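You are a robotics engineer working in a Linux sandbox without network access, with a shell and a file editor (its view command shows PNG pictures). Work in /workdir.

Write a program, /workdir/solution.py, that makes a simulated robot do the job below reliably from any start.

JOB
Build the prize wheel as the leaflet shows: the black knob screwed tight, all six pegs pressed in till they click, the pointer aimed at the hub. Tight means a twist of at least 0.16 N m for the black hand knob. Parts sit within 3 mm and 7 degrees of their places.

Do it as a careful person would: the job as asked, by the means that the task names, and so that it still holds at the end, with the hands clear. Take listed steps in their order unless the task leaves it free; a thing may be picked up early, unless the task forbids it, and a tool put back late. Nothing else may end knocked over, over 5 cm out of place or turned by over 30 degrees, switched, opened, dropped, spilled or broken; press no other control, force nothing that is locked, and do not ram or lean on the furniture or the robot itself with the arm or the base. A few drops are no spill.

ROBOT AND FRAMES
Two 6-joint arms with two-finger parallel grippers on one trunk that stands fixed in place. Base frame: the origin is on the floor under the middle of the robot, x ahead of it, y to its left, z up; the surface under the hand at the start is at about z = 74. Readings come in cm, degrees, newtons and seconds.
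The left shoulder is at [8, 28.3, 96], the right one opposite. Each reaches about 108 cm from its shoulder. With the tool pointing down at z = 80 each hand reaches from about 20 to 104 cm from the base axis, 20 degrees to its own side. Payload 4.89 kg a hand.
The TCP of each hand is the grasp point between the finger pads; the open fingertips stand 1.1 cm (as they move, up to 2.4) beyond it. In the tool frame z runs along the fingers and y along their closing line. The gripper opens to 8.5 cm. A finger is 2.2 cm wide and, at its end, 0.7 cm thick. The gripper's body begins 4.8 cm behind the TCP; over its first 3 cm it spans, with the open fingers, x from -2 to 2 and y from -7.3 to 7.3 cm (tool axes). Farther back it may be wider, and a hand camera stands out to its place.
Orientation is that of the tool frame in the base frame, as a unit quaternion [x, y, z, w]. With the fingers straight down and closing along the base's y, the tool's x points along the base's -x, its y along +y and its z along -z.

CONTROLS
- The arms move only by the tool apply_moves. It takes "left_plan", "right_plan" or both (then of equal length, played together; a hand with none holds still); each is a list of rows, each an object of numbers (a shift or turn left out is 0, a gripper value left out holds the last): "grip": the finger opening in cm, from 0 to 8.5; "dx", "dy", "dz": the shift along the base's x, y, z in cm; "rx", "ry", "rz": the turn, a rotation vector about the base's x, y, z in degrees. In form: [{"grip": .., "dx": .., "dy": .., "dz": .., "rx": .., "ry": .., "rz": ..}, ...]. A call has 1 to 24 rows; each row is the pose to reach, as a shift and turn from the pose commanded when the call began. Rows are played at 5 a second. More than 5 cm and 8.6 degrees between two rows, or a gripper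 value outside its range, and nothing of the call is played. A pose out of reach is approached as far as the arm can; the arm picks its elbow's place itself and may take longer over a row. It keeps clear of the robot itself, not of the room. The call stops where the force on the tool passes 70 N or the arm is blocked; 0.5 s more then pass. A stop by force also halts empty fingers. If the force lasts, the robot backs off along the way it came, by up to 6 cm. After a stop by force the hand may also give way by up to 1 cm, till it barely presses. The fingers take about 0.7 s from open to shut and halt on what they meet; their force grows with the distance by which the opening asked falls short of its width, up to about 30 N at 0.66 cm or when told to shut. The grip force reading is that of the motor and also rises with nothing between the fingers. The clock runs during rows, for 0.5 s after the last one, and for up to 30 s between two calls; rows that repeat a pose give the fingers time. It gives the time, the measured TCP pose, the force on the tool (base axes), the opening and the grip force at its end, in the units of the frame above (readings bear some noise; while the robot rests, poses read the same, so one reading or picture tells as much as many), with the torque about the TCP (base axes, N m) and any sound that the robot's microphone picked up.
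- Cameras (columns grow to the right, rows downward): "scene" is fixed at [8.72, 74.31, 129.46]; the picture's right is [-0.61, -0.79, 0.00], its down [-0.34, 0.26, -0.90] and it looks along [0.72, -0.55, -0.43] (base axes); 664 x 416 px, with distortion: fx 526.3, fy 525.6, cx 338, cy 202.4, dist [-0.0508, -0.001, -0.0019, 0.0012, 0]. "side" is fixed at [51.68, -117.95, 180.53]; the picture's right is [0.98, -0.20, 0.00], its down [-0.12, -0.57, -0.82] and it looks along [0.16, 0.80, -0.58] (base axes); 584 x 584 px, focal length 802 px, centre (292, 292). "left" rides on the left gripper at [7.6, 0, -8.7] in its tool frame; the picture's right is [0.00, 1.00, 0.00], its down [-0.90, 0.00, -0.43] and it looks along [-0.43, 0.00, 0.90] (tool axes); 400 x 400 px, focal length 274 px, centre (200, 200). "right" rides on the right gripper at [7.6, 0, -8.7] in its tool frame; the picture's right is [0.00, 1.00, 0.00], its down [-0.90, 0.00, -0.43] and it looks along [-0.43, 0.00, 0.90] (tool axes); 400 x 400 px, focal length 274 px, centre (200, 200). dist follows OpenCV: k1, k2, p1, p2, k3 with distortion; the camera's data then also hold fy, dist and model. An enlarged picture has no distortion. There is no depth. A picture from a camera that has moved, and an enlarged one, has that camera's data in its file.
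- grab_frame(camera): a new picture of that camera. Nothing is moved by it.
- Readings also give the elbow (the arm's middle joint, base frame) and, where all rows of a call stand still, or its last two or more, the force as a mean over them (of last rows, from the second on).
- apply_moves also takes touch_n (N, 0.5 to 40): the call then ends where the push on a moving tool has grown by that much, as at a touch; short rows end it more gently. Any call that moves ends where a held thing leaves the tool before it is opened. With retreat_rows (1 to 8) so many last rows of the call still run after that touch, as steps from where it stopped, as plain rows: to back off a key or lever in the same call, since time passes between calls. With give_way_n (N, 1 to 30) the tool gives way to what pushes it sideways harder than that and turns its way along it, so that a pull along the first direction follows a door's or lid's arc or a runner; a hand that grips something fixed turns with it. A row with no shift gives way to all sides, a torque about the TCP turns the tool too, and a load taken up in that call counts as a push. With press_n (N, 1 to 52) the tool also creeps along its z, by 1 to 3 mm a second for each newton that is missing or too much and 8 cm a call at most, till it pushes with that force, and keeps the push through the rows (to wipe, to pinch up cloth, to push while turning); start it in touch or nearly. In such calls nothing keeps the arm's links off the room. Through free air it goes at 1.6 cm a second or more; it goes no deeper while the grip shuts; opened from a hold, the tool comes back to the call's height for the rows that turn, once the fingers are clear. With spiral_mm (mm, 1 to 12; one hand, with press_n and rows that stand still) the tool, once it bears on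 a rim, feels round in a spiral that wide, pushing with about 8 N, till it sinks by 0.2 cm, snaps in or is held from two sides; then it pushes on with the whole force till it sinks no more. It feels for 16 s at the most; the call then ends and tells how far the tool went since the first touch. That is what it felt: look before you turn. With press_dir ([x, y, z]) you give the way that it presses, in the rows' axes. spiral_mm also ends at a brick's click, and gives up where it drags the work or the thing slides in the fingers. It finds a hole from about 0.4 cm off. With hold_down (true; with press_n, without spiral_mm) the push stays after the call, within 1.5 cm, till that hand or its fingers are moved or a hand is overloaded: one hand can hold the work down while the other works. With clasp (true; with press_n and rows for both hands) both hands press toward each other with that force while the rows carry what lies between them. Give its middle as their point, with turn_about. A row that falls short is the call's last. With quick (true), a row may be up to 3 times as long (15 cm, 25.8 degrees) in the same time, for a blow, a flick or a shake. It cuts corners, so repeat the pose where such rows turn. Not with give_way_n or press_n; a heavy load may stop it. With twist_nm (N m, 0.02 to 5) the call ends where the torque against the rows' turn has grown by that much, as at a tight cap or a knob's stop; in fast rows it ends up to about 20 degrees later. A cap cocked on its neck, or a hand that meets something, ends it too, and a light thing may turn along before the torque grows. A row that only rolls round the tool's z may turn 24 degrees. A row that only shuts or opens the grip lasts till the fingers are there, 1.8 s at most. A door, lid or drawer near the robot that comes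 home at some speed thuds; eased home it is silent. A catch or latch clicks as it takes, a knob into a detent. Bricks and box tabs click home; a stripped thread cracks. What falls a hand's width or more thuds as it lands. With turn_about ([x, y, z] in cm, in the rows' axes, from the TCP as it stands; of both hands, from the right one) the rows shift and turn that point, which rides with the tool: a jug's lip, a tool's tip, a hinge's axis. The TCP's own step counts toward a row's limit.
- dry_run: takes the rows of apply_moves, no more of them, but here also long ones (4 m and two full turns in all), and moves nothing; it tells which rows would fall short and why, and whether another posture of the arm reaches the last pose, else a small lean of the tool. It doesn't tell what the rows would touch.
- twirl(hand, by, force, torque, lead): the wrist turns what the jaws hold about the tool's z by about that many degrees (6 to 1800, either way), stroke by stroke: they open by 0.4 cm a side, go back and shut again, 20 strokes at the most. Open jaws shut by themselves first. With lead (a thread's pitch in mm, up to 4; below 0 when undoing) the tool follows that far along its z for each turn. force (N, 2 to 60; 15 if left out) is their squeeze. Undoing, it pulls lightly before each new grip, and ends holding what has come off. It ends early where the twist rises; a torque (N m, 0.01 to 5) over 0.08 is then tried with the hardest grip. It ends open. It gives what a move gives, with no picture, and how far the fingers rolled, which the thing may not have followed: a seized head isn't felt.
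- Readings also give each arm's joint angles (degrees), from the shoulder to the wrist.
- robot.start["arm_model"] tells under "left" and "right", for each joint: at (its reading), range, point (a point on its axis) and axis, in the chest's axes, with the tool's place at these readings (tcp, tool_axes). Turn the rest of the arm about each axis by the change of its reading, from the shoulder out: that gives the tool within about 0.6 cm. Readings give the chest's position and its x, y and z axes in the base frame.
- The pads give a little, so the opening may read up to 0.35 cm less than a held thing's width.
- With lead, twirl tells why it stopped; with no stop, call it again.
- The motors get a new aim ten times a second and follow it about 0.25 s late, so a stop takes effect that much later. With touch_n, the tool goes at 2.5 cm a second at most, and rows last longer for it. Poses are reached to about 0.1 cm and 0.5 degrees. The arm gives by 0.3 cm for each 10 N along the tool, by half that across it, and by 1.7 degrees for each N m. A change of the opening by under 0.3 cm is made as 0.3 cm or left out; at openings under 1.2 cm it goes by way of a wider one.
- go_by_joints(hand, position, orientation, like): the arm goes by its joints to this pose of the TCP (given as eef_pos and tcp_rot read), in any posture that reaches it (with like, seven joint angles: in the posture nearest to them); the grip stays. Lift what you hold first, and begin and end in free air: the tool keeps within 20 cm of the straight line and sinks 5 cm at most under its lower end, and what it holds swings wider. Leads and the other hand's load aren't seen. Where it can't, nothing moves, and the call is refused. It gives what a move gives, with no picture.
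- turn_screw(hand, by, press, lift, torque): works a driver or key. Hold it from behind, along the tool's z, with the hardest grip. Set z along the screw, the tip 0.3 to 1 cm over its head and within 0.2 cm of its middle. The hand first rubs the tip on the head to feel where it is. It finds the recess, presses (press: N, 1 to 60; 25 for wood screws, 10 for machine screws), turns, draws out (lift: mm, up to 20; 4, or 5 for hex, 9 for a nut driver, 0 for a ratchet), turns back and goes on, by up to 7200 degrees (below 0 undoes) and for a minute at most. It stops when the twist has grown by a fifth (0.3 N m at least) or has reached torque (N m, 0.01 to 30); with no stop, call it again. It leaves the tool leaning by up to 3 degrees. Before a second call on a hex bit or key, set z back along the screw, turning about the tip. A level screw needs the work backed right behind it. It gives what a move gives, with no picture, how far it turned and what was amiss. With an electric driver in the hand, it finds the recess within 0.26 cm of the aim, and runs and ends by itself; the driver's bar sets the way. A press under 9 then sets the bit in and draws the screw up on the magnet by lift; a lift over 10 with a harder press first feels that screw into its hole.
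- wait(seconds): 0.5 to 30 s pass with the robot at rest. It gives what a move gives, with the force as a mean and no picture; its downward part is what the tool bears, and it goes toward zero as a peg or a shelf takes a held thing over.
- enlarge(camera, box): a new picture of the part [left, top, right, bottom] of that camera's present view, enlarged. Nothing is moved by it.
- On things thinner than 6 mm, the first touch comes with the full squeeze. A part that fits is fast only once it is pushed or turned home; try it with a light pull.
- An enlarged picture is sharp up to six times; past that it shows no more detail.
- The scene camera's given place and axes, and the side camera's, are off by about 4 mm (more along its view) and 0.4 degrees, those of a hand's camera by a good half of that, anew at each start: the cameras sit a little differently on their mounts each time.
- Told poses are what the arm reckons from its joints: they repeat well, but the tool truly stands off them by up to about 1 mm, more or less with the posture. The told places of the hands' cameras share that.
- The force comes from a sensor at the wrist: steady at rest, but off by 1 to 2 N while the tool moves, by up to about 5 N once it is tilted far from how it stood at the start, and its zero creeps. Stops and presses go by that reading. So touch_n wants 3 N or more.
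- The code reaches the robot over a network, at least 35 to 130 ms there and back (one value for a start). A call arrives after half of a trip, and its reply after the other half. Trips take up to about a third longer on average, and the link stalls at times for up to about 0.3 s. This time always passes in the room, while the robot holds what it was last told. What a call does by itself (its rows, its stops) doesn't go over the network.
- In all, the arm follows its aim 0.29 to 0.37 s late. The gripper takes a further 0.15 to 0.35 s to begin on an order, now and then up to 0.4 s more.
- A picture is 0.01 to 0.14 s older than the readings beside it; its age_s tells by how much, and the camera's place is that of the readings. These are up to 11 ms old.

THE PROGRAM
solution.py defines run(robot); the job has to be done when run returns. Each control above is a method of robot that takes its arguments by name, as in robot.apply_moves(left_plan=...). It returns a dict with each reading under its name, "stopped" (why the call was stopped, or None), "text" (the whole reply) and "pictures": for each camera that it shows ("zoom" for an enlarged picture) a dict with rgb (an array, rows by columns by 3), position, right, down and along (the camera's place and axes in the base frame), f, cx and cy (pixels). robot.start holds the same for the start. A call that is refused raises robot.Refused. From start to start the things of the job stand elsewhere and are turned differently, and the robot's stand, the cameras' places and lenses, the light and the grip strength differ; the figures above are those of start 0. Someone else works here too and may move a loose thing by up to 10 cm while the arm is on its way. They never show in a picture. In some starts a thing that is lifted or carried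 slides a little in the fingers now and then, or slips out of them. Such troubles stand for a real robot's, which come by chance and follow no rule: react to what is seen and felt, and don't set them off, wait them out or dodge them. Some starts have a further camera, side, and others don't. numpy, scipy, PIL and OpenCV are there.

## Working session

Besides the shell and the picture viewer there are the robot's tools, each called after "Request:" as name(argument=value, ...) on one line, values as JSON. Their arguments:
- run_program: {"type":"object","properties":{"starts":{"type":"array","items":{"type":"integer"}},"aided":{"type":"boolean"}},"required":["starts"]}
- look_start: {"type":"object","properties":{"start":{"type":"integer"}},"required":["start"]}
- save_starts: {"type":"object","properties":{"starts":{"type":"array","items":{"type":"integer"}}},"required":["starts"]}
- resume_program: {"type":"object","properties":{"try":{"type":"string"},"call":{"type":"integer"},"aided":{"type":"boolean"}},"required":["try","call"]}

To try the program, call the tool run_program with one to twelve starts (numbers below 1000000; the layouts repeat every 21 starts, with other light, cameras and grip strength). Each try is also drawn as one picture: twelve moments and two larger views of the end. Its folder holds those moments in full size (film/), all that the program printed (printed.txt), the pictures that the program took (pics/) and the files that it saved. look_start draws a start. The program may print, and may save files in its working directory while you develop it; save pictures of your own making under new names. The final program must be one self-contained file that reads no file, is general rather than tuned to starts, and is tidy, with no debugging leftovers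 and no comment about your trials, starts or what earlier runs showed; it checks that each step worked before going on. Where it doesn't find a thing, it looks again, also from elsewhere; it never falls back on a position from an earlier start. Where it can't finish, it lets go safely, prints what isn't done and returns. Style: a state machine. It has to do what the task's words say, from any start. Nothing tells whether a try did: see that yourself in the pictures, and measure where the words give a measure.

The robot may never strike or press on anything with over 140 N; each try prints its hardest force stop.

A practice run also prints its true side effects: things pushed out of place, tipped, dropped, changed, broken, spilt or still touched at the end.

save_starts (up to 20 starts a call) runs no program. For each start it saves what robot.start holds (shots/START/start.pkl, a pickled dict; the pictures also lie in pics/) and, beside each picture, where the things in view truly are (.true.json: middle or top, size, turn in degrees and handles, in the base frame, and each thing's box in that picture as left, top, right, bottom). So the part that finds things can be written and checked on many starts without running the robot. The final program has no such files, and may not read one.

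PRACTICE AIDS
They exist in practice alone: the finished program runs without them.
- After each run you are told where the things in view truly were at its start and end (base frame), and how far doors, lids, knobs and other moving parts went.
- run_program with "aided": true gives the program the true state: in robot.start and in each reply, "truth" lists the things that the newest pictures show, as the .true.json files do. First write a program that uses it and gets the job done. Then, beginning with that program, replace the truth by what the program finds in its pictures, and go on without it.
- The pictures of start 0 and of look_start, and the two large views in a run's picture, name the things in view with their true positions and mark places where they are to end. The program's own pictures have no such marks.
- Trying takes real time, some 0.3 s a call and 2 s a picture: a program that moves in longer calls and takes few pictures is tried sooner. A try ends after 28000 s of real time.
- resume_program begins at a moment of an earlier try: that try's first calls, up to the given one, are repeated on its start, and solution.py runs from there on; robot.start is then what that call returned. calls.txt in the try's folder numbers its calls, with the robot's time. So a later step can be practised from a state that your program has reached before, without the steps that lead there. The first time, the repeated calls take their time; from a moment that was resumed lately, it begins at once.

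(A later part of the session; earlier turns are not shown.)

```bash
cd /workdir && cat src/4_arm.py src/5_plan.py src/6_bench.py
```

```text
# ---------------------------------------------------------------------------- the arms

WIDE = 8.5
MOUNT = posed((7.57, 0, -8.65), np.array([[0, 1, 0], [-0.9026, 0, -0.4305], [-0.4305, 0, 0.9026]]).T)
ARM_LENGTH, WRIST_OFFSET, WRIST_LINK, WRIST_TO_TCP = 81.7, 13.4, 10.0, 24.2
TABLE = 74.0                # a first guess; each arm measures the table's height for itself
CRUISE = 10.4               # the lowest point of hand and load travels this far over the table
DOWN = [0.0, 0.0, -1.0]


class Setback(Exception):
    """A step went wrong, and the job has to look again before it goes on."""


def tip_length(opening):
    """How far the fingertips stand beyond the TCP."""
    return float(np.interp(opening, (0, 1.3, 2.5, 4.0, 5.5, 7.0, 8.5), (2.36, 2.39, 2.35, 2.2, 1.96, 1.58, 1.06)))


def box(*layers):
    """The corners of a body in the tool frame, from layers of (least x, most x, least y, most y, z)."""
    return np.array([(x, y, z) for x0, x1, y0, y1, z in layers for x in (x0, x1) for y in (y0, y1)], float)


def hand_pieces(opening):
    """The fingers, their links and the palm, as convex pieces in the tool frame."""
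    tip, half = tip_length(opening), opening / 2
    finger = [box((-0.85, 0.85, half, half + 0.7, tip), (-1.1, 1.1, half, half + 0.7, tip - 0.4),
                  (-1.1, 1.1, half, half + 0.7, tip - 3.8)),
              box((-0.8, 0.8, half + 0.7, half + 1.0, tip - 0.65), (-0.8, 0.8, half + 0.7, half + 1.45, tip - 1.1),
                  (-1.3, 1.3, half + 0.5, half + 1.45, tip - 3.6)),
              box((-1.6, 1.6, half + 0.1, half + 2.6, tip - 3.6), (-2, 2, 0.7 + 0.3 * half, 6.4 + 0.22 * half, -6.5))]
    return finger + [piece * (1, -1, 1) for piece in finger] + [box((-2, 2, -3, 3, -4.8), (-2, 2, -3, 3, -6.5))]


@functools.lru_cache(None)
def hand_points(opening):
    """Points along all edges of the hand, with its camera and what stands out behind, in the tool frame."""
    rear = [box((6.3, 9.8, -1.5, 1.5, -8.0), (6.3, 9.8, -1.5, 1.5, -11.2)),
            box((-5.3, 6.3, -1.5, 1.5, -8.0), (-5.3, 6.3, -3.8, 3.8, -11.7))]
    pairs = np.array([pair for piece in hand_pieces(opening) + rear for pair in itertools.combinations(piece, 2)])
    share = np.linspace(0, 1, 7)[:, None, None]
    points = (pairs[:, 0] * (1 - share) + pairs[:, 1] * share).reshape(-1, 3)
    return points[np.unique(np.round(points / 0.45), axis=0, return_index=True)[1]]


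class Arm:
    """One arm with its gripper and camera. The closing line is always kept level."""

    def __init__(self, robot, name):
        self.robot, self.name, self.reading = robot, name, robot.start
        self.side = 1 if name == 'left' else -1
        self.shoulder = np.array([6.0, 42.0 * self.side, 96.0 - TABLE])
        self.colour = table_colour(robot.start['pictures'][name]['rgb'])
        self.mount, self.table, self.calibrated = MOUNT, TABLE, False
        self.aim = self.pose                    # the pose last commanded
        self.snapped = False                    # whether a snap was heard since this was last cleared
        self.load, self.hold = None, None       # the kind of part in the fingers and its pose in the tool frame

    @property
    def pose(self):
        axes = Rotation.from_quat(self.reading[f'{self.name}_tcp_rot']).as_matrix()
        return raised(posed(self.reading[f'{self.name}_eef_pos'], axes), -self.table)

    @property
    def opening(self):
        return self.reading[f'{self.name}_opening']

    @property
    def force(self):
        return np.array(self.reading[f'{self.name}_wrist_force'])

    @property
    def twist(self):
        """The torque against a clockwise turn."""
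        return self.reading[f'{self.name}_torque'][2]

    @property
    def roll(self):
        return self.posture(self.aim)[1]

    def outward(self, point):
        """The heading of the arm's plane with the wrist over a point."""
        way = point[:2] - self.shoulder[:2]
        return heading(way) + self.side * math.degrees(math.asin(WRIST_OFFSET / max(norm(way), 20)))

    def posture(self, tool):
        """For a tool pose: how much farther the arm could stretch, the wrist's roll and the wrist's first joint."""
        wrist = tool[:3, 3] - WRIST_TO_TCP * tool[:3, 2]
        plane = self.outward(wrist)
        link = np.cross(tool[:3, 2], direction(plane + 90))
        link /= norm(link)
        joint = wrist - WRIST_LINK * link
        spare = ARM_LENGTH - math.hypot((joint - self.shoulder) @ direction(plane), joint[2] - self.shoulder[2])
        return spare, -heading((-tool[:3, 0] @ link, tool[:3, 1] @ link)), joint

    def within_reach(self, tool):
        """The pose drawn toward the shoulder as far as it has to be."""
        while self.posture(tool)[0] < 0.6:
            tool = frame(-0.3 * direction(heading(tool[:2, 3] - self.shoulder[:2]))) @ tool
        return tool

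    def lowest(self, tool):
        """The height of the lowest point of hand and load."""
        points = hand_points(0.0)
        if self.load:
            points = np.vstack([points, apply(self.hold, self.load.points)])
        return apply(tool, points)[:, 2].min()

    def aloft(self, tool):
        return self.within_reach(raised(tool, max(CRUISE - self.lowest(tool), 0)))

    def vantage(self, point, distance, turn=0.0, lean=0.0):
        """A pose at a safe height with a point that far ahead of the fingers, leaning out as needed."""
        def aimed(angle):
            tool = tool_at(point, self.outward(point) + turn, angle) @ frame((0, 0, -distance))
            return raised(tool, max(CRUISE - self.lowest(tool), 0))
        while lean < 25 and self.posture(aimed(lean))[0] < 1:
            lean += 5
        return self.within_reach(aimed(lean))

    def call(self, control, **arguments):
        """Gives an order. Returns why it was stopped, or None."""
        self.reading = getattr(self.robot, control)(**arguments)
        self.snapped |= 'snap' in str(self.reading.get('heard'))
        # The motors leave a small error standing. Only what goes beyond it tells that the aim has changed.
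        pose = self.pose
        shift = np.clip(self.aim[:3, 3] - pose[:3, 3], -0.06, 0.06)
        turn = np.clip(Rotation.from_matrix(self.aim[:3, :3] @ pose[:3, :3].T).as_rotvec(degrees=True), -0.3, 0.3)
        exact = self.reading['stopped'] is None and control == 'apply_moves' and 'press_n' not in arguments
        self.aim = posed(pose[:3, 3] + shift, nudge(shift, turn)[:3, :3] @ pose[:3, :3]) if exact else pose
        return self.reading['stopped']

    def play(self, rows, **options):
        return self.call('apply_moves', **{f'{self.name}_plan': rows}, **options)

    def move(self, *poses, step=3.5, grip=None, **options):
        """Goes in straight legs through the poses, step cm a row. Returns why it was stopped, or None."""
        def place(tool):
            middle = self.outward(tool[:3, 3])
            return np.r_[tool[:3, 3], middle + wrap(yaw_of(tool) - middle), lean_of(tool)]
        path = []
        for a, b in itertools.pairwise(map(place, (self.aim, *poses))):
            rows = math.ceil(max(norm((b - a)[:3]) / step, norm((b - a)[3:]) / 7.5) - 0.02)
            path += [a + (b - a) * i / rows for i in range(1, rows + 1)]
        return self.follow([tool_at(p[:3], *p[3:]) for p in path] + [poses[-1]], grip, **options)

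    def follow(self, path, grip=None, **options):
        """Plays one row for each pose. Returns why it was stopped, or None."""
        for first in range(0, len(path), 20):
            now, leg = self.aim, path[first:first + 20]
            rows = [row(tool[:3, 3] - now[:3, 3], tool[:3, :3] @ now[:3, :3].T, grip) for tool in leg]
            self.aim = leg[-1]
            if self.play(rows, **options):
                break
        return self.reading['stopped']

    def go(self, *poses, **options):
        """A move through free air."""
        if self.move(*poses, **options):
            raise Setback(f'the {self.name} arm was stopped on its way')

    def travel(self, goal, grip=None):
        """Goes up, across and down to a pose."""
        self.go(self.aloft(self.aim), self.aloft(goal), goal, step=2.5 if self.load else 4.0, grip=grip)

    def press(self, force, rows=5, **options):
        """Pushes straight down on the spot."""
        return self.play([row()] * rows, press_n=force, press_dir=DOWN, **options)

    def screw(self, axis, angle, step, lead=0.0, **options):
        """Turns clockwise about the upright through a point, step degrees a row, and sinks by lead cm a turn."""
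        angles = np.linspace(0, angle, math.ceil(abs(angle) / step) + 1)[1:]
        path = [frame(axis - (0, 0, lead * a / 360), -a) @ frame(-axis) @ self.aim for a in angles]
        return self.follow(path + path[-1:] * 2, **options)

        self.play([row(grip=opening)])

    def look(self, point=None, size=None):
        """The camera's whole view, or the part that many cm wide round a point, enlarged."""
        if point is None:
            picture, = self.robot.grab_frame(camera=self.name)['pictures'].values()
        else:
            whole = self.robot.start['pictures'][self.name]
            side = whole['rgb'].shape[0]
            x, y, depth = apply(inv(self.pose @ self.mount), point)
            half = int(np.clip(whole['f'] * size / max(depth, 1) / 2, side / 12 + 1, side / 2 - 1))
            u, v = (int(np.clip(side / 2 + whole['f'] * a / max(depth, 1), half, side - half)) for a in (x, y))
            picture = self.robot.enlarge(camera=self.name, box=[u - half, v - half, u + half, v + half])['pictures']['zoom']
        if self.colour is None:
            self.colour = table_colour(picture['rgb'])
        axes = Rotation.from_matrix(np.c_[picture['right'], picture['down'], picture['along']] @ MOUNT[:3, :3].T)
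        view = View(picture, self.colour, posed(self.pose[:3, 3], axes.as_matrix()), self.mount)
        view.hide(hand_pieces(self.opening), view.tool)
        return view

    def look_past(self, point=None, size=None):
        """A view in which the part in the fingers counts as hidden too."""
        view = self.look(point, size)
        if self.load:
            view.hide(self.load.solid, view.tool @ self.hold)
        return view


def row(shift=(0, 0, 0), turn=np.eye(3), grip=None):
    values = (*shift, *Rotation.from_matrix(turn).as_rotvec(degrees=True))
    entries = dict(zip(('dx', 'dy', 'dz', 'rx', 'ry', 'rz'), map(float, values)))
    return entries if grip is None else {**entries, 'grip': float(grip)}


# ---------------------------------------------------------------------------- choosing a hand and a grasp

JAW_GAP = 1.2               # the jaws are this much wider than a part that they are about to take
LET_GO = 0.6                # and this much wider than one that they release
PAD = np.array([(x, 0, -z) for x in np.linspace(-1.1, 1.1, 45) for z in np.arange(0, 3.8, 0.05) if abs(x) < 0.86 + 0.625 * z])


@dataclass
class Plan:
    cost: float = math.inf
    arm: Arm = None
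    yaw: float = 0.0
    lean: float = 0.0


def pillars(things):
    """Rows of (x, y, radius, top): upright cylinders round the pieces of (kind, pose) pairs."""
    rows = [(0, 0, 0, 0)]
    for kind, pose in things:
        for piece in kind.solid:
            points = apply(pose, piece)
            middle = (points.min(axis=0) + points.max(axis=0))[:2] / 2
            rows.append((*middle, norm(points[:, :2] - middle, axis=1).max(), points[:, 2].max()))
    return np.array(rows)


def grasp(kind, pose, yaw, lean):
    """The tool pose that has the pads well over a part and the fingertips clear of what it lies on."""
    pad = apply(tool_at((0, 0, 0), yaw, lean), PAD + (0, 0, tip_length(kind.width)))
    waist = apply(pose, kind.waist)
    height = pose[2, 3] + kind.tips - pad[:, 2].min()
    off_level = np.abs(pad[:, 2] + height - waist[2])
    level = pad[off_level < off_level.min() + 0.08]
    return tool_at((*(waist[:2] - level[:, :2].mean(axis=0)), height), yaw, lean)


def strain(arm, tool, opening, rise, obstacles):
    """How awkward a pose is, with a straight way of rise above it; infinite if it can't be taken."""
    spare, roll, _ = arm.posture(raised(tool, rise))
    if spare < 0.6 or abs(roll) > 155:
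        return math.inf
    points = apply(tool, hand_points(opening))
    near = obstacles[(obstacles[:, 3] > points[:, 2].min()) & (norm(obstacles[:, :2] - tool[:2, 3], axis=1) < obstacles[:, 2] + 17)]
    aside = np.hypot(points[:, :1] - near[:, 0], points[:, 1:2] - near[:, 1]) - near[:, 2]
    gap = np.maximum(aside, points[:, 2:] - near[:, 3]).min(initial=9.0)
    if gap < 0.15:
        return math.inf
    return abs(lean_of(tool)) / 10 + (roll / 70) ** 2 + 3 * max(1 - gap, 0) + 0.4 * max(3 - spare, 0)


def clear_of(obstacles, pose):
    """The obstacles other than the part at a pose and what it is threaded on."""
    return obstacles[norm(obstacles[:, :2] - pose[:2, 3], axis=1) > 1.2]


def best_turn(arm, kind, hold, goal, obstacles):
    """The cost of setting a held part at a goal, and the best of the turns that leave the part looking the same."""
    others = clear_of(obstacles, goal)
    return min((strain(arm, goal @ frame(yaw=turn) @ inv(hold), kind.width + LET_GO, kind.stroke + 1, others), turn)
               for turn in np.arange(0, 360, kind.period or 15))


def make_plan(arms, kind, pose, goal, obstacles):
    """The easiest way to take a part from its pose to a goal in one grasp."""
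    yaws = [yaw_of(pose) + grip for grip in kind.grips] or range(0, 360, 15)
    leans = range(-kind.max_lean, kind.max_lean + 1, 5)
    others = clear_of(obstacles, pose)
    picks = []
    for yaw, lean in itertools.product(yaws, leans):
        tool = grasp(kind, pose, yaw, lean)
        picks += [(Plan(strain(arm, tool, kind.width + JAW_GAP, kind.top, others), arm, yaw, lean), tool) for arm in arms]
    best, placing = Plan(), {}
    for plan, tool in sorted(picks, key=lambda pick: pick[0].cost):
        if plan.cost >= best.cost:
            break
        hold = inv(tool) @ pose
        key = plan.arm, plan.lean, round(wrap(plan.yaw - yaw_of(pose), kind.period)) if kind.period else 0
        if key not in placing:
            placing[key] = best_turn(plan.arm, kind, hold, goal, obstacles)[0]
        plan.cost += placing[key]
        best = min(best, plan, key=lambda p: p.cost)
    return best


# ---------------------------------------------------------------------------- what stands where

FAR_EDGE = 104.0            # no hand reaches beyond this


@dataclass(eq=False)
class Step:
    kind: Kind
    offset: np.ndarray      # the seat, from the wheel for a peg and from the base otherwise
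    hover: float            # from this high over the seat the camera sees past the part
    marks: list = None      # outlines at the seat, in its frame


@dataclass(eq=False)
class Sighting:
    kind: Kind
    pose: np.ndarray
    score: float


def leaflet():
    def under(kind, depth):
        return [([piece - (0, 0, depth) for piece in pieces], colour) for pieces, colour in kind.marks]
    return [Step(DISC, frame((0, 0, BASE_TOP)), 7.0),
            Step(WHEEL, frame((0, 0, WHEEL_SEAT)), 7.0),
            Step(WASHER, frame((0, 0, HUB_TOP)), 4.0),
            Step(KNOB, frame((0, 0, KNOB_SEAT)), 4.5, under(WASHER, KNOB_SEAT - HUB_TOP)),
            *(Step(PEG, frame(HOLE_RING * direction(a) + (0, 0, WHEEL_FACE - WHEEL_SEAT)), 4.0, PEG_HOLE) for a in range(0, 360, 60)),
            Step(POST, frame((SOCKET, 0, BASE_TOP)), 4.6, POST_HOLE),
            Step(POINTER, frame((SOCKET, 0, POST_SHOULDER)), 6.0, under(POST, POST_SHOULDER - BASE_TOP))]


class Bench:
    """The base with what is built on it, and the loose parts as they were last seen."""

    def __init__(self):
        self.base, self.wheel = None, None
        self.todo, self.built, self.loose = leaflet(), [], []

    def seat(self, step):
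        return (self.wheel if step.kind is PEG else self.base) @ step.offset

    def obstacles(self):
        fitted = [(step.kind, self.seat(step)) for step in self.built]
        return pillars([(BASE, self.base)] + fitted + [(part.kind, part.pose) for part in self.loose])

    def sightings(self, kind):
        return [part for part in self.loose if part.kind is kind]

    def level(self, kind, view, mask):
        """The height of what a patch lies on: the table, the wheel, the base or else the part's tray."""
        if share_round(view, mask, cloth) > 0.5:
            return 0.0
        for carrier, pose, top in ((WHEEL, self.wheel, WHEEL_FACE), (BASE, self.base, BASE_TOP)):
            if pose is not None and sample(view.cover(carrier.solid, pose), centroid(mask)) > 0.5:
                return top
        return kind.tray

    def can_be(self, part):
        """Whether a sighting is within reach and is not a fitted part or a wheel's hub."""
        twins = [self.seat(step) for step in self.built if step.kind is part.kind]
        hubs = [wheel.pose for wheel in self.sightings(WHEEL)] + [self.wheel] * (self.wheel is not None)
        return (part.pose[0, 3] < FAR_EDGE and all(apart(part.pose, twin) > 1.5 for twin in twins)
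                and (part.kind is not POST or all(apart(part.pose, hub) > 4 for hub in hubs)))

    def spot(self, kind, view):
        """The loose parts of a kind in a view, best first."""
        if kind is WHEEL:
            found = spot_wheel(view, 0.0)
        else:
            found = [match_patch(kind, view, mask, self.level(kind, view, mask)) for mask in blobs(view, kind.blob)]
        parts = [Sighting(kind, pose, score) for pose, score in found if kind is WHEEL or score > 0.55]
        return sorted(filter(self.can_be, parts), key=lambda part: -part.score)

    def scan(self, view):
        """Notes the loose parts in a view, and forgets those that are no longer there."""
        for kind in dict.fromkeys(step.kind for step in self.todo):
            seen = self.spot(kind, view)
            for old in self.sightings(kind):
                pieces, colour = kind.marks[0]
                body = view.cover(pieces, old.pose) > 0
                gone = view.shows(apply(old.pose, kind.points)).all() and view.map(kind.blob or colour)[body].mean() < 0.1
                if gone or any(apart(old.pose, new.pose) < kind.radius + 1 for new in seen):
                    self.loose.remove(old)
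            self.loose += seen

    def spot_base(self, view):
        """Finds the base anew in a view; tells whether it is there."""
        found = spot_axle(view) if self.wheel is None else spot_wheel(view, WHEEL_SEAT)
        for pose, _ in found:
            if self.wheel is not None:
                self.wheel = pose
            self.base = turn_to_nose(view, pose)
        return bool(found)

    def track(self, views, whole):
        """Corrects the poses of wheel and base, and the base's turn if the views show the whole; tells whether they fit."""
        wheel = self.wheel
        if wheel is not None:
            wheel, quality = refine(WHEEL.marks[:1], views, wheel, 0.8, turn=0)
            if quality < 0.5:
                return False
            wheel = turn_to_sectors(views[0], wheel)
            for view, step in itertools.product(views, self.built):
                view.hide(step.kind.solid, wheel if step.kind is WHEEL else self.seat(step))
        guesses = [self.base, turn_to_nose(views[0], self.base)] if whole else [self.base]
        base, quality = max((refine(BASE.marks, views, guess, 0.8, turn=30 * whole) for guess in guesses), key=lambda o: o[1])
        if quality > 0.6:
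            self.base, self.wheel = base, wheel
        return quality > 0.6
```

```bash
cd /workdir && for d in runs/017_start{1,2,6}; do echo $d; ls $d | head; wc -l $d/log.txt; tail -3 $d/log.txt | cut -c1-300; done; cat dev/brief.py; cat dev/load.py; nproc; free -g; df -h /workdir
```

```text
runs/017_start1
f0020_001_white_99.jpg
f0022_002_white_89.jpg
f0024_003_white_89.jpg
f0026_004_white_89.jpg
f0028_005_white_89.jpg
f0030_006_white_89.jpg
f0032_007_white_89.jpg
f0035_008_white_98.jpg
f0037_009_white_96.jpg
f0039_010_white_96.jpg
358 runs/017_start1/log.txt
== choose peg  cpu 14
== find peg  cpu 14
   #238 t479 l  [76.40 -7.74 13.78 y-29.8 l-0.2] F[0.  0.6 0.1] T[-0.07, -0.01, 0.02] o2.45  
runs/017_start2
f0012_001_white_82.jpg
f0014_002_white_90.jpg
f0016_003_white_90.jpg
f0018_004_white_90.jpg
f0020_005_white_90.jpg
f0022_006_white_90.jpg
f0024_007_white_90.jpg
f0027_008_white_98.jpg
f0029_009_white_96.jpg
f0031_010_white_96.jpg
396 runs/017_start2/log.txt
        -> [75.72 -7.96 1.55 y0.0 t0.0]
== pick peg  cpu 17
   #256 t489 l  [75.59 -7.87 8.19 y-29.9 l5.0] F[-0.1  0.2  0.5] T[-0.03, -0.01, 0.01] o2.48  
runs/017_start6
f0014_001_white_99.jpg
f0016_002_white_94.jpg
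f0018_003_white_94.jpg
f0020_004_white_94.jpg
f0022_005_white_94.jpg
f0024_006_white_94.jpg
f0026_007_white_94.jpg
f0029_008_brass_26.jpg
f0061_009_white_88.jpg
f0063_010_white_93.jpg
345 runs/017_start6/log.txt
   #224 t461 l  [70.75 -18.42 6.62 y-30.1 l-0.0] F[0.3 0.2 0.6] T[-0.05, 0.02, 0.0] o2.44  
   #225 t463 l {'touch_n': 8} [70.77 -18.43 4.33 y-30.1 l-0.0] F[ 0.5 -0.2  0.5] T[0.01, 0.06, -0.01] o2.44  
   #226 t465 l  [70.77 -18.43 4.33 y-30.1 l-0.0] F[ 0.5 -0.1  0.4] T[-0.01, 0.06, 0.0] o1.33  
import sys,re,glob
# brief.py runglob : one line per step
for f in sorted(glob.glob('/workdir/runs/'+sys.argv[1]+'/log.txt')):
    print('##',f.split('/')[-2]); line=''; st=''; L=open(f).read().split('\n')
    for i,l in enumerate(L):
        if l.startswith('=='):
            st=l.split()[1]
            if st=='find': print(line); line='%s:'%l.split()[2][:4]
            if st in('set_down','recover','click','review'): line+=' <%s>'%st
            continue
        m=re.match(r'\s+#(\d+) t(\d+) (\w)',l)
        if m:
            n,arm=m[1],m[3]
            if 'spiral' in l: line+=' SPIRAL#'+n
            if 'heard' in l: line+=' '+'/'.join(re.findall(r"heard: ([\w ,]+)",l))
            if 'left the tool' in l: line+=' DROP#'+n
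            if 'out of reach' in l: line+=' REACH#'+n
            if 'TWIST' in l or 'torque grew' in l: line+=' tw'
            if st=='tighten' and 'o3.' in l and 'twist_nm' not in l and ' tw' in line: line+=' '+re.search(r'T\[[^\]]*, (\S+)\]',l)[1]
            if st=='pick' and 'touch_n' in l: line+=' %s#%s l%s'%(arm,n,re.search(r' l(-?\d+)',l[l.index('['):])[1])
        m=re.match(r'\s+gap (\S+)',l)
        if m: line+=' g'+m[1]
        m=re.match(r'\s+fit v(\d+) (\w+) q(\S+)',l)
        if m and float(m[3])<0.7 and '->' in L[i+1]: line+=' (v%s %s %s)'%(m[1],m[2],m[3])
        if 'SLID' in l: line+=' SLID'+re.search(r'v\d+',l)[0]+re.search(r'\[.*\]',l)[0]+l[l.index('tilt'):].split('SLID')[0]
        if l[:1].isalpha(): line+=' !!'+l[:70]
        if st=='check' and 'painted' in l and '->' in L[i+1] and len(L)>i+3 and 'off_cloth' in L[i+2]:
            y=[float(re.search(r'y(\S+)',x)[1]) for x in (L[i+1],L[i+3])]; line+=' w%+.0f'%((y[0]-y[1]+180)%360-180)
    print(line)
import pickle, glob, sys
exec(''.join(open(f).read() for f in sorted(glob.glob('/workdir/src/[1-9]_*.py'))))
np.set_printoptions(precision=2,suppress=True,linewidth=200)
KINDS={k.name:k for k in (BASE,DISC,WHEEL,WASHER,KNOB,PEG,POST,POINTER)}
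def load(run,n):
    if isinstance(run,int): run=(run,'*')
    raw,opening,name,hold=pickle.load(open(glob.glob('/workdir/runs/%03d_start%s/v%04d.pkl'%(*run,n))[0],'rb'))
    v=View(*raw); v.hide(hand_pieces(opening),v.tool); v.rgb=raw[0]['rgb']; v.load=KINDS.get(name); v.hold=hold; v.n=n; v.opening=opening
    return v
def show(ims,cols=4,size=400):
    out=[]
    for im in ims:
        if im.ndim==2: im=np.dstack([np.uint8(np.clip(im,0,1)*255)]*3)
        out.append(cv2.resize(im,(size,size),interpolation=cv2.INTER_CUBIC))
    while len(out)%cols: out.append(np.zeros_like(out[0]))
    cv2.imwrite('/workdir/dev/a.png',np.vstack([np.hstack(out[i:i+cols]) for i in range(0,len(out),cols)])[...,::-1])
def pic(v): return np.uint8(255*(v.rgb/255.)**.75)
def P(pose): return '[%.2f %.2f %.2f y%.1f t%.1f]' % (*pose[:3, 3], yaw_of(pose), tilt_of(pose))
def draw(v,pieces,pose,im=None,col=(255,0,255)):
    im=pic(v).copy() if im is None else im
    for p in outline(v,pieces,inv(v.eye)@pose)[1]: cv2.circle(im,tuple(np.int32(p)),1,col,-1)
    return im
2
               total        used        free      shared  buff/cache   available
Mem:               3           0           3           0           0           3
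Swap:              0           0           0
Filesystem      Size  Used Avail Use% Mounted on
/dev/vda        252G  2.8G   79G   4% /
```

```bash
cd /workdir && python3 dev/brief.py '017*' | cut -c1-260
```

```text
## 017_start1

disc: l#55 l-0 g-0.01
whee: l#74 l-0 g0.02 w+0
wash: r#98 l-0 <set_down> SLIDv103[ 0.16 -0.1  -0.07]tilt 0  g-0.03
wash: l#113 l0 g-0.00 w+0
knob: l#131 l0 tw 0.28 w+4
peg: l#202 l-0 SLIDv208[-0.15  0.15 -0.07]tilt 0  g0.48 <click> g0.14 snap w-0
peg: l#222 l-0 SLIDv224[-0.16  0.1  -0.1 ]tilt 1  SLIDv229[-0.18  0.08 -0.08]tilt 1  g0.52 <click> g0.19 snap w+1
peg:
## 017_start2

disc: l#47 l0 g-0.02
whee: l#66 l0 g0.01 w+0
wash: r#90 l0 <set_down> g-0.03
wash: l#105 l0 g-0.02 w-0
knob: l#123 l0 tw 0.17 0.2 0.21 0.27 w-0
peg: l#198 l5 DROP#202 !!aim: the left arm was stopped on its way <recover>
peg: l#213 l4 g0.40 <click> g0.04 snap w-1
peg: l#233 l4 g0.69 g0.68 g0.66 g0.65 g0.64 g0.64 !!insert: the peg does not go home <recover> DROP#247
peg:
## 017_start3
 (v35 white 0.54)
disc: l#55 l0 g0.02
whee: l#74 l0 g-0.02 w+0
wash: (v91 brass 0.29) !!find: the washer is not where it was <recover>
wash: (v98 brass 0.28) !!find: the washer is not where it was <recover>
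wash: (v105 brass 0.26) !!find: the washer is not where it was <recover>
wash: (v112 brass 0.26) !!find: the washer is not where it was <recover>
wash: (v119 brass 0.28) !!find: the washer is not where it was <recover>
wash: (v126 brass 0.28) !!find: the washer is not where it was <recover>
wash: (v133 brass 0.28) !!find: the washer is not where it was <recover>
wash: r#147 l0 <set_down> g-0.04
wash: l#162 l0 g-0.01 w-0
knob: l#180 l0 tw 0.21 0.22 0.26 0.32 w-0
peg: l#254 l14 g0.49 <click> g0.18 snap w-0
peg: l#275 l4 g0.47 <click> g0.20 snap w-0
peg: r#297 l-0 g0.46 <click> g0.12 snap w-1
peg: l#318 l4 g0.48 <click> g0.18 snap w+1
peg: r#340 l-0 g0.46 <click> g0.14 snap w-1
peg: r#360 l-0 g0.47 <click> g0.16 snap w-1
post: r#381 l-0 g-0.07 w-2
poin: r#399 l-0 g-0.04 w-2
## 017_start4

disc: l#59 l0 g-0.00
whee: l#78 l0 g0.02 w-0
wash: r#101 l0 <set_down> g-0.04
wash: l#117 l-0 g-0.02 w-0
knob: l#135 l-0 tw 0.18 0.2 0.23 0.28 w+10
peg: l#209 l-0 g0.43 <click> g0.15 snap w+0
peg: l#229 l-0 g0.45 <click> g0.12 snap w+1
peg: r#251 l0 g0.46 <click> g0.14 snap w+0
peg: l#272 l-0 g0.48 <click> g0.15 snap w-0
peg: l#293 l-0 g0.49 <click> g0.15 snap w-1
peg: l#314 l-0 g0.38 <click> g0.03 snap w-2
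post: r#335 l-0 SLIDv341[ 0.13 -0.1  -0.12]tilt 0  g0.08 g-0.08 w-3
poin: r#354 l-0 g-0.04 w-3
## 017_start5

disc: l#47 l-0 g0.01
whee: l#66 l-0 g-0.02 w-0
wash: r#90 l-0 <set_down> g-0.03
wash: l#105 l-0 g-0.00 w-0
knob: l#123 l0 tw 0.2 0.23 0.27 w-0
peg: l#196 l10 g0.53 <click> g0.18 snap w-0
peg: l#216 l10 g0.47 <click> g0.14 snap w+0
peg: r#237 l-0 g0.37 <click> g0.11 snap w-1
peg: l#258 l-0 g0.42 <click> g0.14 snap w+1
peg: r#280 l-0 g0.47 <click> g0.13 snap w-1
peg: l#301 l-0 g0.48 <click> g0.21 snap w-1
post: r#322 l-0 g-0.01 w-2
poin: r#340 l-0 g-0.05 w-2
## 017_start6
 (v29 brass 0.26) !!calibrate: the washer is not where it was <recover> !!calibrate: the peg is not where it was <recover>
disc: l#81 l0 g0.01
whee: l#100 l0 g-0.02 w-0
wash: r#122 l0 g-0.06 w-0
knob: !!pick: the knob is not where it was <recover>
knob: l#150 l0 tw 0.19 0.23 0.21 0.27 w+11
peg: l#225 l-0
## 017_start8

disc: l#47 l0 g0.00
whee: l#66 l-0 g-0.02 w-0
wash: r#91 l0 <set_down> g-0.03
wash: l#107 l-0 g0.01 w-0
knob: l#125 l0 tw 0.16 0.19 0.23 0.23 0.25 w+3
peg: l#200 l5 g0.50 <click> g0.18 snap w-0
peg: l#221 l-0 g0.48 <click> g0.16 snap w+0
peg: l#242 l0 g0.44 <click> g0.14 snap w+1
peg: l#262 l-0 g0.46 <click> g0.14 snap w+0
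peg: l#283 l-0 g0.43 <click> g0.17 snap w-0
peg: l#303 l4 g0.46 <click> g0.16 snap w+0
post: l#324 l19 g-0.06 w+1
poin: !!find: no hand can take the pointer where it is <recover>
poin: r#360 l10 <set_down> g-0.02
poin: !!pick: the pointer is not where it was <recover>
poin: l#384 l0 g-0.01 w+1
## 017_start9

disc: l#47 l0 g-0.03
whee: l#66 l-0 g0.01 w+0
wash: r#90 l-0 <set_down> g-0.04
wash: l#105 l-0 g-0.02 w-0
knob: l#123 l0 tw 0.18 0.21 0.23 0.27 w+1
peg: l#197 l14 g0.44 <click> g0.24 snap w-1
peg: l#217 l9 g0.46 <click> g0.17 snap w+0
peg: r#239 l5 g0.43 <click> snap w+0
peg: l#259 l-0 g0.51 <click> g0.16 snap w+1
peg: r#281 l-0 g0.48 <click> g0.13 snap w+1
peg: l#302 l0 g0.50 <click> g0.21 snap w+0
post: r#323 l0 g-0.06 w+0
poin: r#341 l0 g-0.04 w-0
```

```bash
cd /workdir && dmesg 2>/dev/null | tail -5; sed -i "/_S.setdefault('views'/d" dev/footer.py; awk '/#194 /,0' runs/017_start2/log.txt | cut -c1-330
```

```text
(no output)
```

```bash
cd /workdir && awk '/== tighten/,/== check/' runs/017_start4/log.txt | cut -c1-200; awk '/== tighten/,/== check/' runs/017_start6/log.txt | cut -c1-200 | tail -12; ls runs/017_start9 | grep -v '^[fv]0'
```

```text
== tighten knob  cpu 9
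   #144 t228 l {'press_n': 3} [83.11 11.81 10.22 y-40.1 l-0.0] F[1.2 2.7 3.6] T[0.05, 0.1, 0.0] o3.53  
   #145 t232 l {'press_n': 3} [83.15 11.61 10.16 y-157.0 l-0.4] F[-1.3  4.   4.4] T[-0.15, -0.17, 0.04] o3.53  
   #146 t234 l  [83.12 11.59 10.16 y-157.0 l-0.4] F[ 0.5  3.5 -0.7] T[-0.13, -0.08, 0.04] o3.53  
   #147 t235 l  [83.11 11.56 10.16 y-157.0 l-0.4] F[ 0.3  2.5 -1.6] T[-0.03, -0.11, 0.02] o3.53  
   #148 t236 l  [83.12 11.52 10.22 y-157.0 l-0.4] F[-0.2  0.2 -0.2] T[-0.02, -0.05, 0.0] o4.69  
   #149 t241 l  [83.00 11.77 10.20 y1.0 l-0.1] F[ 0.6 -0.4  1.1] T[0.05, 0.05, 0.02] o4.69  
   #150 t246 l  [82.99 11.50 10.19 y143.0 l-0.0] F[0.5 0.3 0.4] T[-0.04, 0.05, 0.02] o4.69  
   #151 t248 l  [83.07 11.63 10.24 y143.0 l-0.1] F[2.3 2.  0.9] T[0.09, 0.01, -0.01] o3.53  
   #152 t254 l {'twist_nm': 0.1} [82.91 11.66 10.21 y25.3 l-0.2] F[-0.4 -2.2  0.7] T[-0.01, 0.06, 0.03] o3.53  
   #153 t259 l {'twist_nm': 0.1} [83.15 11.97 10.17 y-92.2 l-0.5] F[-1.5  2.2  1. ] T[0.08, -0.01, 0.02] o3.53  
   #154 t264 l {'twist_nm': 0.1} [83.17 11.69 10.15 y-157.3 l-0.4] F[ 2.1  3.6 -0.4] T[0.1, -0.04, 0.03] o3.53  
   #155 t265 l  [83.06 11.51 10.14 y-157.3 l-0.4] F[0.4 0.4 0.1] T[-0.08, 0.04, -0.03] o4.69  
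   #156 t270 l  [83.04 11.80 10.07 y0.7 l-0.3] F[ 0.5 -0.1  0.2] T[0.0, 0.04, -0.01] o4.69  
   #157 t275 l  [82.98 11.55 10.11 y142.8 l-0.2] F[-0.1 -0.4  0.2] T[0.04, -0.05, 0.01] o4.69  
   #158 t277 l  [83.09 11.72 10.19 y143.0 l-0.3] F[1.4 2.9 2.2] T[0.14, -0.07, -0.01] o3.53  
   #159 t283 l {'twist_nm': 0.1} [83.03 11.55 10.13 y23.1 l0.0] F[ 3.7 -1.7  3.7] T[0.1, 0.13, 0.01] o3.53  
   #160 t289 l {'twist_nm': 0.1} [82.91 11.66 10.09 y-97.3 l-0.3] F[-5.9  0.6  3. ] T[-0.01, -0.09, 0.02] o3.53  
   #161 t292 l {'twist_nm': 0.1} [83.16 11.81 10.07 y-157.2 l-0.2] F[-3.   4.2  3.7] T[0.0, -0.07, 0.04] o3.53  
   #162 t294 l  [83.16 11.82 10.07 y-157.2 l-0.2] F[-0.5 -0.3  0.9] T[0.05, -0.1, 0.0] o4.69  
   #163 t298 l  [83.05 11.60 9.99 y0.8 l-0.3] F[0.2 0.6 0.5] T[-0.09, 0.0, 0.0] o4.69  
   #164 t303 l  [83.18 11.68 9.99 y142.9 l-0.3] F[ 0.5 -0.3  0.2] T[0.04, 0.05, 0.01] o4.69  
   #165 t304 l  [83.25 11.81 10.04 y143.0 l-0.4] F[2.1 2.4 0. ] T[0.08, 0.03, -0.01] o3.53  
   #166 t312 l {'twist_nm': 0.1} [83.11 11.61 10.00 y23.2 l0.1] F[2.1 3.5 0.3] T[-0.1, -0.02, 0.0] o3.53  
   #167 t317 l {'twist_nm': 0.1} [82.97 11.66 9.98 y-97.3 l-0.3] F[ 0.5 -0.3  0.6] T[0.02, 0.0, 0.02] o3.53  
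   #168 t320 l {'twist_nm': 0.1} [83.12 11.75 9.93 y-157.0 l-0.4] F[ 0.1 -3.2 -0.2] T[0.24, 0.1, 0.03] o3.53  
   #169 t321 l  [83.07 11.82 9.92 y-157.2 l-0.4] F[ 0.1 -0.9 -0.4] T[0.12, -0.03, 0.01] o4.69  
   #170 t326 l  [83.03 11.62 9.92 y0.9 l-0.5] F[ 0.2 -0.6  0.4] T[0.07, -0.03, -0.02] o4.69  
   #171 t331 l  [83.17 11.68 9.90 y142.9 l-0.4] F[0.6 0.  0.4] T[0.01, 0.04, -0.02] o4.69  
   #172 t332 l  [83.16 11.67 9.91 y142.8 l-0.4] F[ 0.1 -0.7  1. ] T[0.0, 0.04, -0.03] o3.53  
   #173 t340 l {'twist_nm': 0.1} [83.02 11.71 9.87 y25.2 l-0.4] F[-2.1  4.   0.4] T[-0.05, -0.04, 0.03] o3.53  
   #174 t346 l {'twist_nm': 0.1} [83.08 11.81 9.86 y-92.3 l-0.5] F[3.3 0.7 0. ] T[-0.04, 0.03, 0.04] o3.53  
   #175 t349 l {'twist_nm': 0.1} [83.12 11.73 9.83 y-157.0 l-0.7] F[ 3.  -1.3 -0.2] T[0.06, -0.02, 0.05] o3.53  
   #176 t350 l  [83.03 11.77 9.82 y-157.0 l-0.7] F[-0.1 -0.3 -0.1] T[0.06, -0.04, 0.0] o4.69  
   #177 t355 l  [82.98 11.64 9.81 y1.0 l-0.5] F[ 0.7 -0.1  0.8] T[0.03, 0.1, 0.02] o4.69  
   #178 t360 l  [83.15 11.75 9.82 y142.8 l-0.4] F[0.4 0.3 0.2] T[-0.05, 0.01, -0.02] o4.69  
   #179 t362 l  [83.10 11.68 9.85 y142.8 l-0.4] F[-1.3 -2.6  0.2] T[0.02, 0.04, 0.02] o3.53  
   #180 t367 l {'twist_nm': 0.1} [82.97 11.66 9.80 y23.0 l-0.4] F[0.5 0.4 0.3] T[0.0, 0.05, 0.06] o3.53  
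   #181 t372 l {'twist_nm': 0.1} [83.05 11.79 9.76 y-97.0 l-0.3] F[ 4.  -1.7 -0.1] T[0.05, 0.0, 0.02] o3.53  
   #182 t375 l {'twist_nm': 0.1} [83.07 11.75 9.74 y-157.0 l-0.4] F[ 0.5 -0.3 -0.1] T[-0.04, 0.01, 0.01] o3.53  
   #183 t377 l  [83.11 11.82 9.72 y-157.0 l-0.4] F[-0.1  0.   0.3] T[-0.01, -0.02, 0.03] o4.69  
   #184 t382 l  [82.96 11.66 9.68 y1.1 l-0.2] F[0.2 0.1 0.3] T[-0.02, -0.01, 0.01] o4.69  
   #185 t386 l  [83.12 11.73 9.71 y142.7 l-0.3] F[-0.1  0.4  0.5] T[-0.06, -0.05, 0.01] o4.69  
   #186 t388 l  [83.09 11.68 9.72 y142.7 l-0.3] F[-1.2 -2.1  0.9] T[-0.05, 0.07, 0.02] o3.53  
   #187 t395 l {'twist_nm': 0.1} [82.94 11.67 9.69 y25.4 l-0.5] F[-3.1  1.4  0.4] T[0.14, 0.11, 0.05] o3.53  
   #188 t399 l {'twist_nm': 0.1} [83.02 11.78 9.64 y-92.3 l-0.3] F[-0.6 -0.1 -0.2] T[-0.01, -0.2, 0.03] o3.53  
   #189 t403 l {'twist_nm': 0.1} [83.11 11.76 9.61 y-156.8 l-0.4] F[ 0.7 -0.4  0. ] T[-0.07, 0.0, 0.02] o3.53  
   #190 t405 l  [83.11 11.76 9.61 y-156.8 l-0.4] F[0.4 0.  0.2] T[-0.03, 0.01, 0.0] o4.69  
   #191 t410 l  [82.93 11.63 9.60 y0.9 l-0.5] F[-0.2  0.1  0. ] T[-0.01, -0.06, -0.01] o4.69  
   #192 t414 l  [83.14 11.75 9.64 y142.8 l-0.3] F[ 0.4 -0.5  0.5] T[0.09, 0.02, 0.01] o4.69  
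   #193 t416 l  [83.14 11.69 9.66 y142.8 l-0.3] F[-0.9 -2.7  0.7] T[0.02, 0.02, 0.0] o3.53  
   #194 t423 l {'twist_nm': 0.1} [83.00 11.70 9.59 y22.8 l-0.4] F[-3.2  1.9  1.6] T[-0.17, -0.12, 0.05] o3.53  
   #195 t428 l {'twist_nm': 0.1} [83.05 11.74 9.55 y-94.5 l-0.6] F[ 0.6 -0.8  0.3] T[0.03, 0.05, -0.14] o3.53 STOP stopped in row 20 (left hand): the torque grew by the amount asked; the commanded pos
   #196 t430 l  [83.05 11.74 9.56 y-97.0 l-0.5] F[ 0.4  0.1 -0.1] T[-0.06, 0.01, 0.18] o3.53  
   #197 t432 l  [83.05 11.74 9.56 y-100.0 l-0.5] F[ 0.6 -0.4  0.2] T[0.03, 0.06, 0.2] o3.53  
   #198 t433 l  [83.05 11.74 9.56 y-102.8 l-0.5] F[ 0.6 -0.7  0.4] T[0.07, 0.04, 0.23] o3.53  
   #199 t435 l  [83.06 11.74 9.56 y-105.7 l-0.5] F[-0.1 -0.5  0.2] T[0.03, -0.07, 0.28] o3.53  
   #200 t437 l  [83.06 11.74 9.56 y-106.3 l-0.6] F[-0.1 -0.2  0.4] T[0.04, -0.06, 0.0] o4.09  
   #201 t439 l  [83.07 11.75 12.43 y-106.3 l-0.6] F[-0.3 -0.1  0.5] T[-0.01, -0.09, -0.02] o4.09  
== check knob  cpu 9
   #207 t426 l  [80.09 9.12 9.64 y-1.5 l-0.1] F[ 0.3 -0.5  0.5] T[0.07, 0.03, 0.01] o4.68  
   #208 t430 l  [80.21 9.12 9.62 y140.3 l0.1] F[ 0.2 -0.1  0.2] T[0.01, 0.0, 0.0] o4.68  
   #209 t432 l  [80.26 9.18 9.68 y140.7 l0.1] F[1.5 2.  0.9] T[0.03, -0.06, 0.01] o3.48  
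   #210 t437 l {'twist_nm': 0.1} [80.08 9.20 9.63 y20.9 l0.1] F[-1.   2.3 -0.1] T[0.06, 0.09, 0.03] o3.48  
   #211 t441 l {'twist_nm': 0.1} [80.15 9.23 9.59 y-72.8 l-0.0] F[-0.2 -0.6  0.3] T[0.09, -0.01, -0.18] o3.48 STOP stopped in row 18 (left hand): the torque grew by the amount asked; the commanded pos
   #212 t443 l  [80.15 9.23 9.59 y-75.1 l0.0] F[ 0.2 -0.7  0.2] T[0.07, -0.01, 0.19] o3.48  
   #213 t445 l  [80.16 9.23 9.59 y-77.9 l-0.0] F[ 0.6 -0.1  0.2] T[-0.01, 0.05, 0.23] o3.48  
   #214 t446 l  [80.17 9.24 9.59 y-81.1 l-0.0] F[ 0.6 -0.5  0. ] T[0.03, 0.06, 0.21] o3.48  
   #215 t448 l  [80.18 9.24 9.59 y-83.8 l0.1] F[ 0.8 -0.5 -0.3] T[0.01, 0.08, 0.27] o3.48  
   #216 t449 l  [80.17 9.23 9.59 y-84.4 l-0.3] F[ 0.   0.2 -0.3] T[-0.04, -0.01, -0.01] o4.03  
   #217 t451 l  [80.19 9.22 12.50 y-84.4 l-0.3] F[ 1.1 -0.5  0. ] T[0.08, 0.14, -0.02] o4.08  
== check knob  cpu 12
calls.txt
film
film.png
log.txt
pics
printed.txt
solution.py
```

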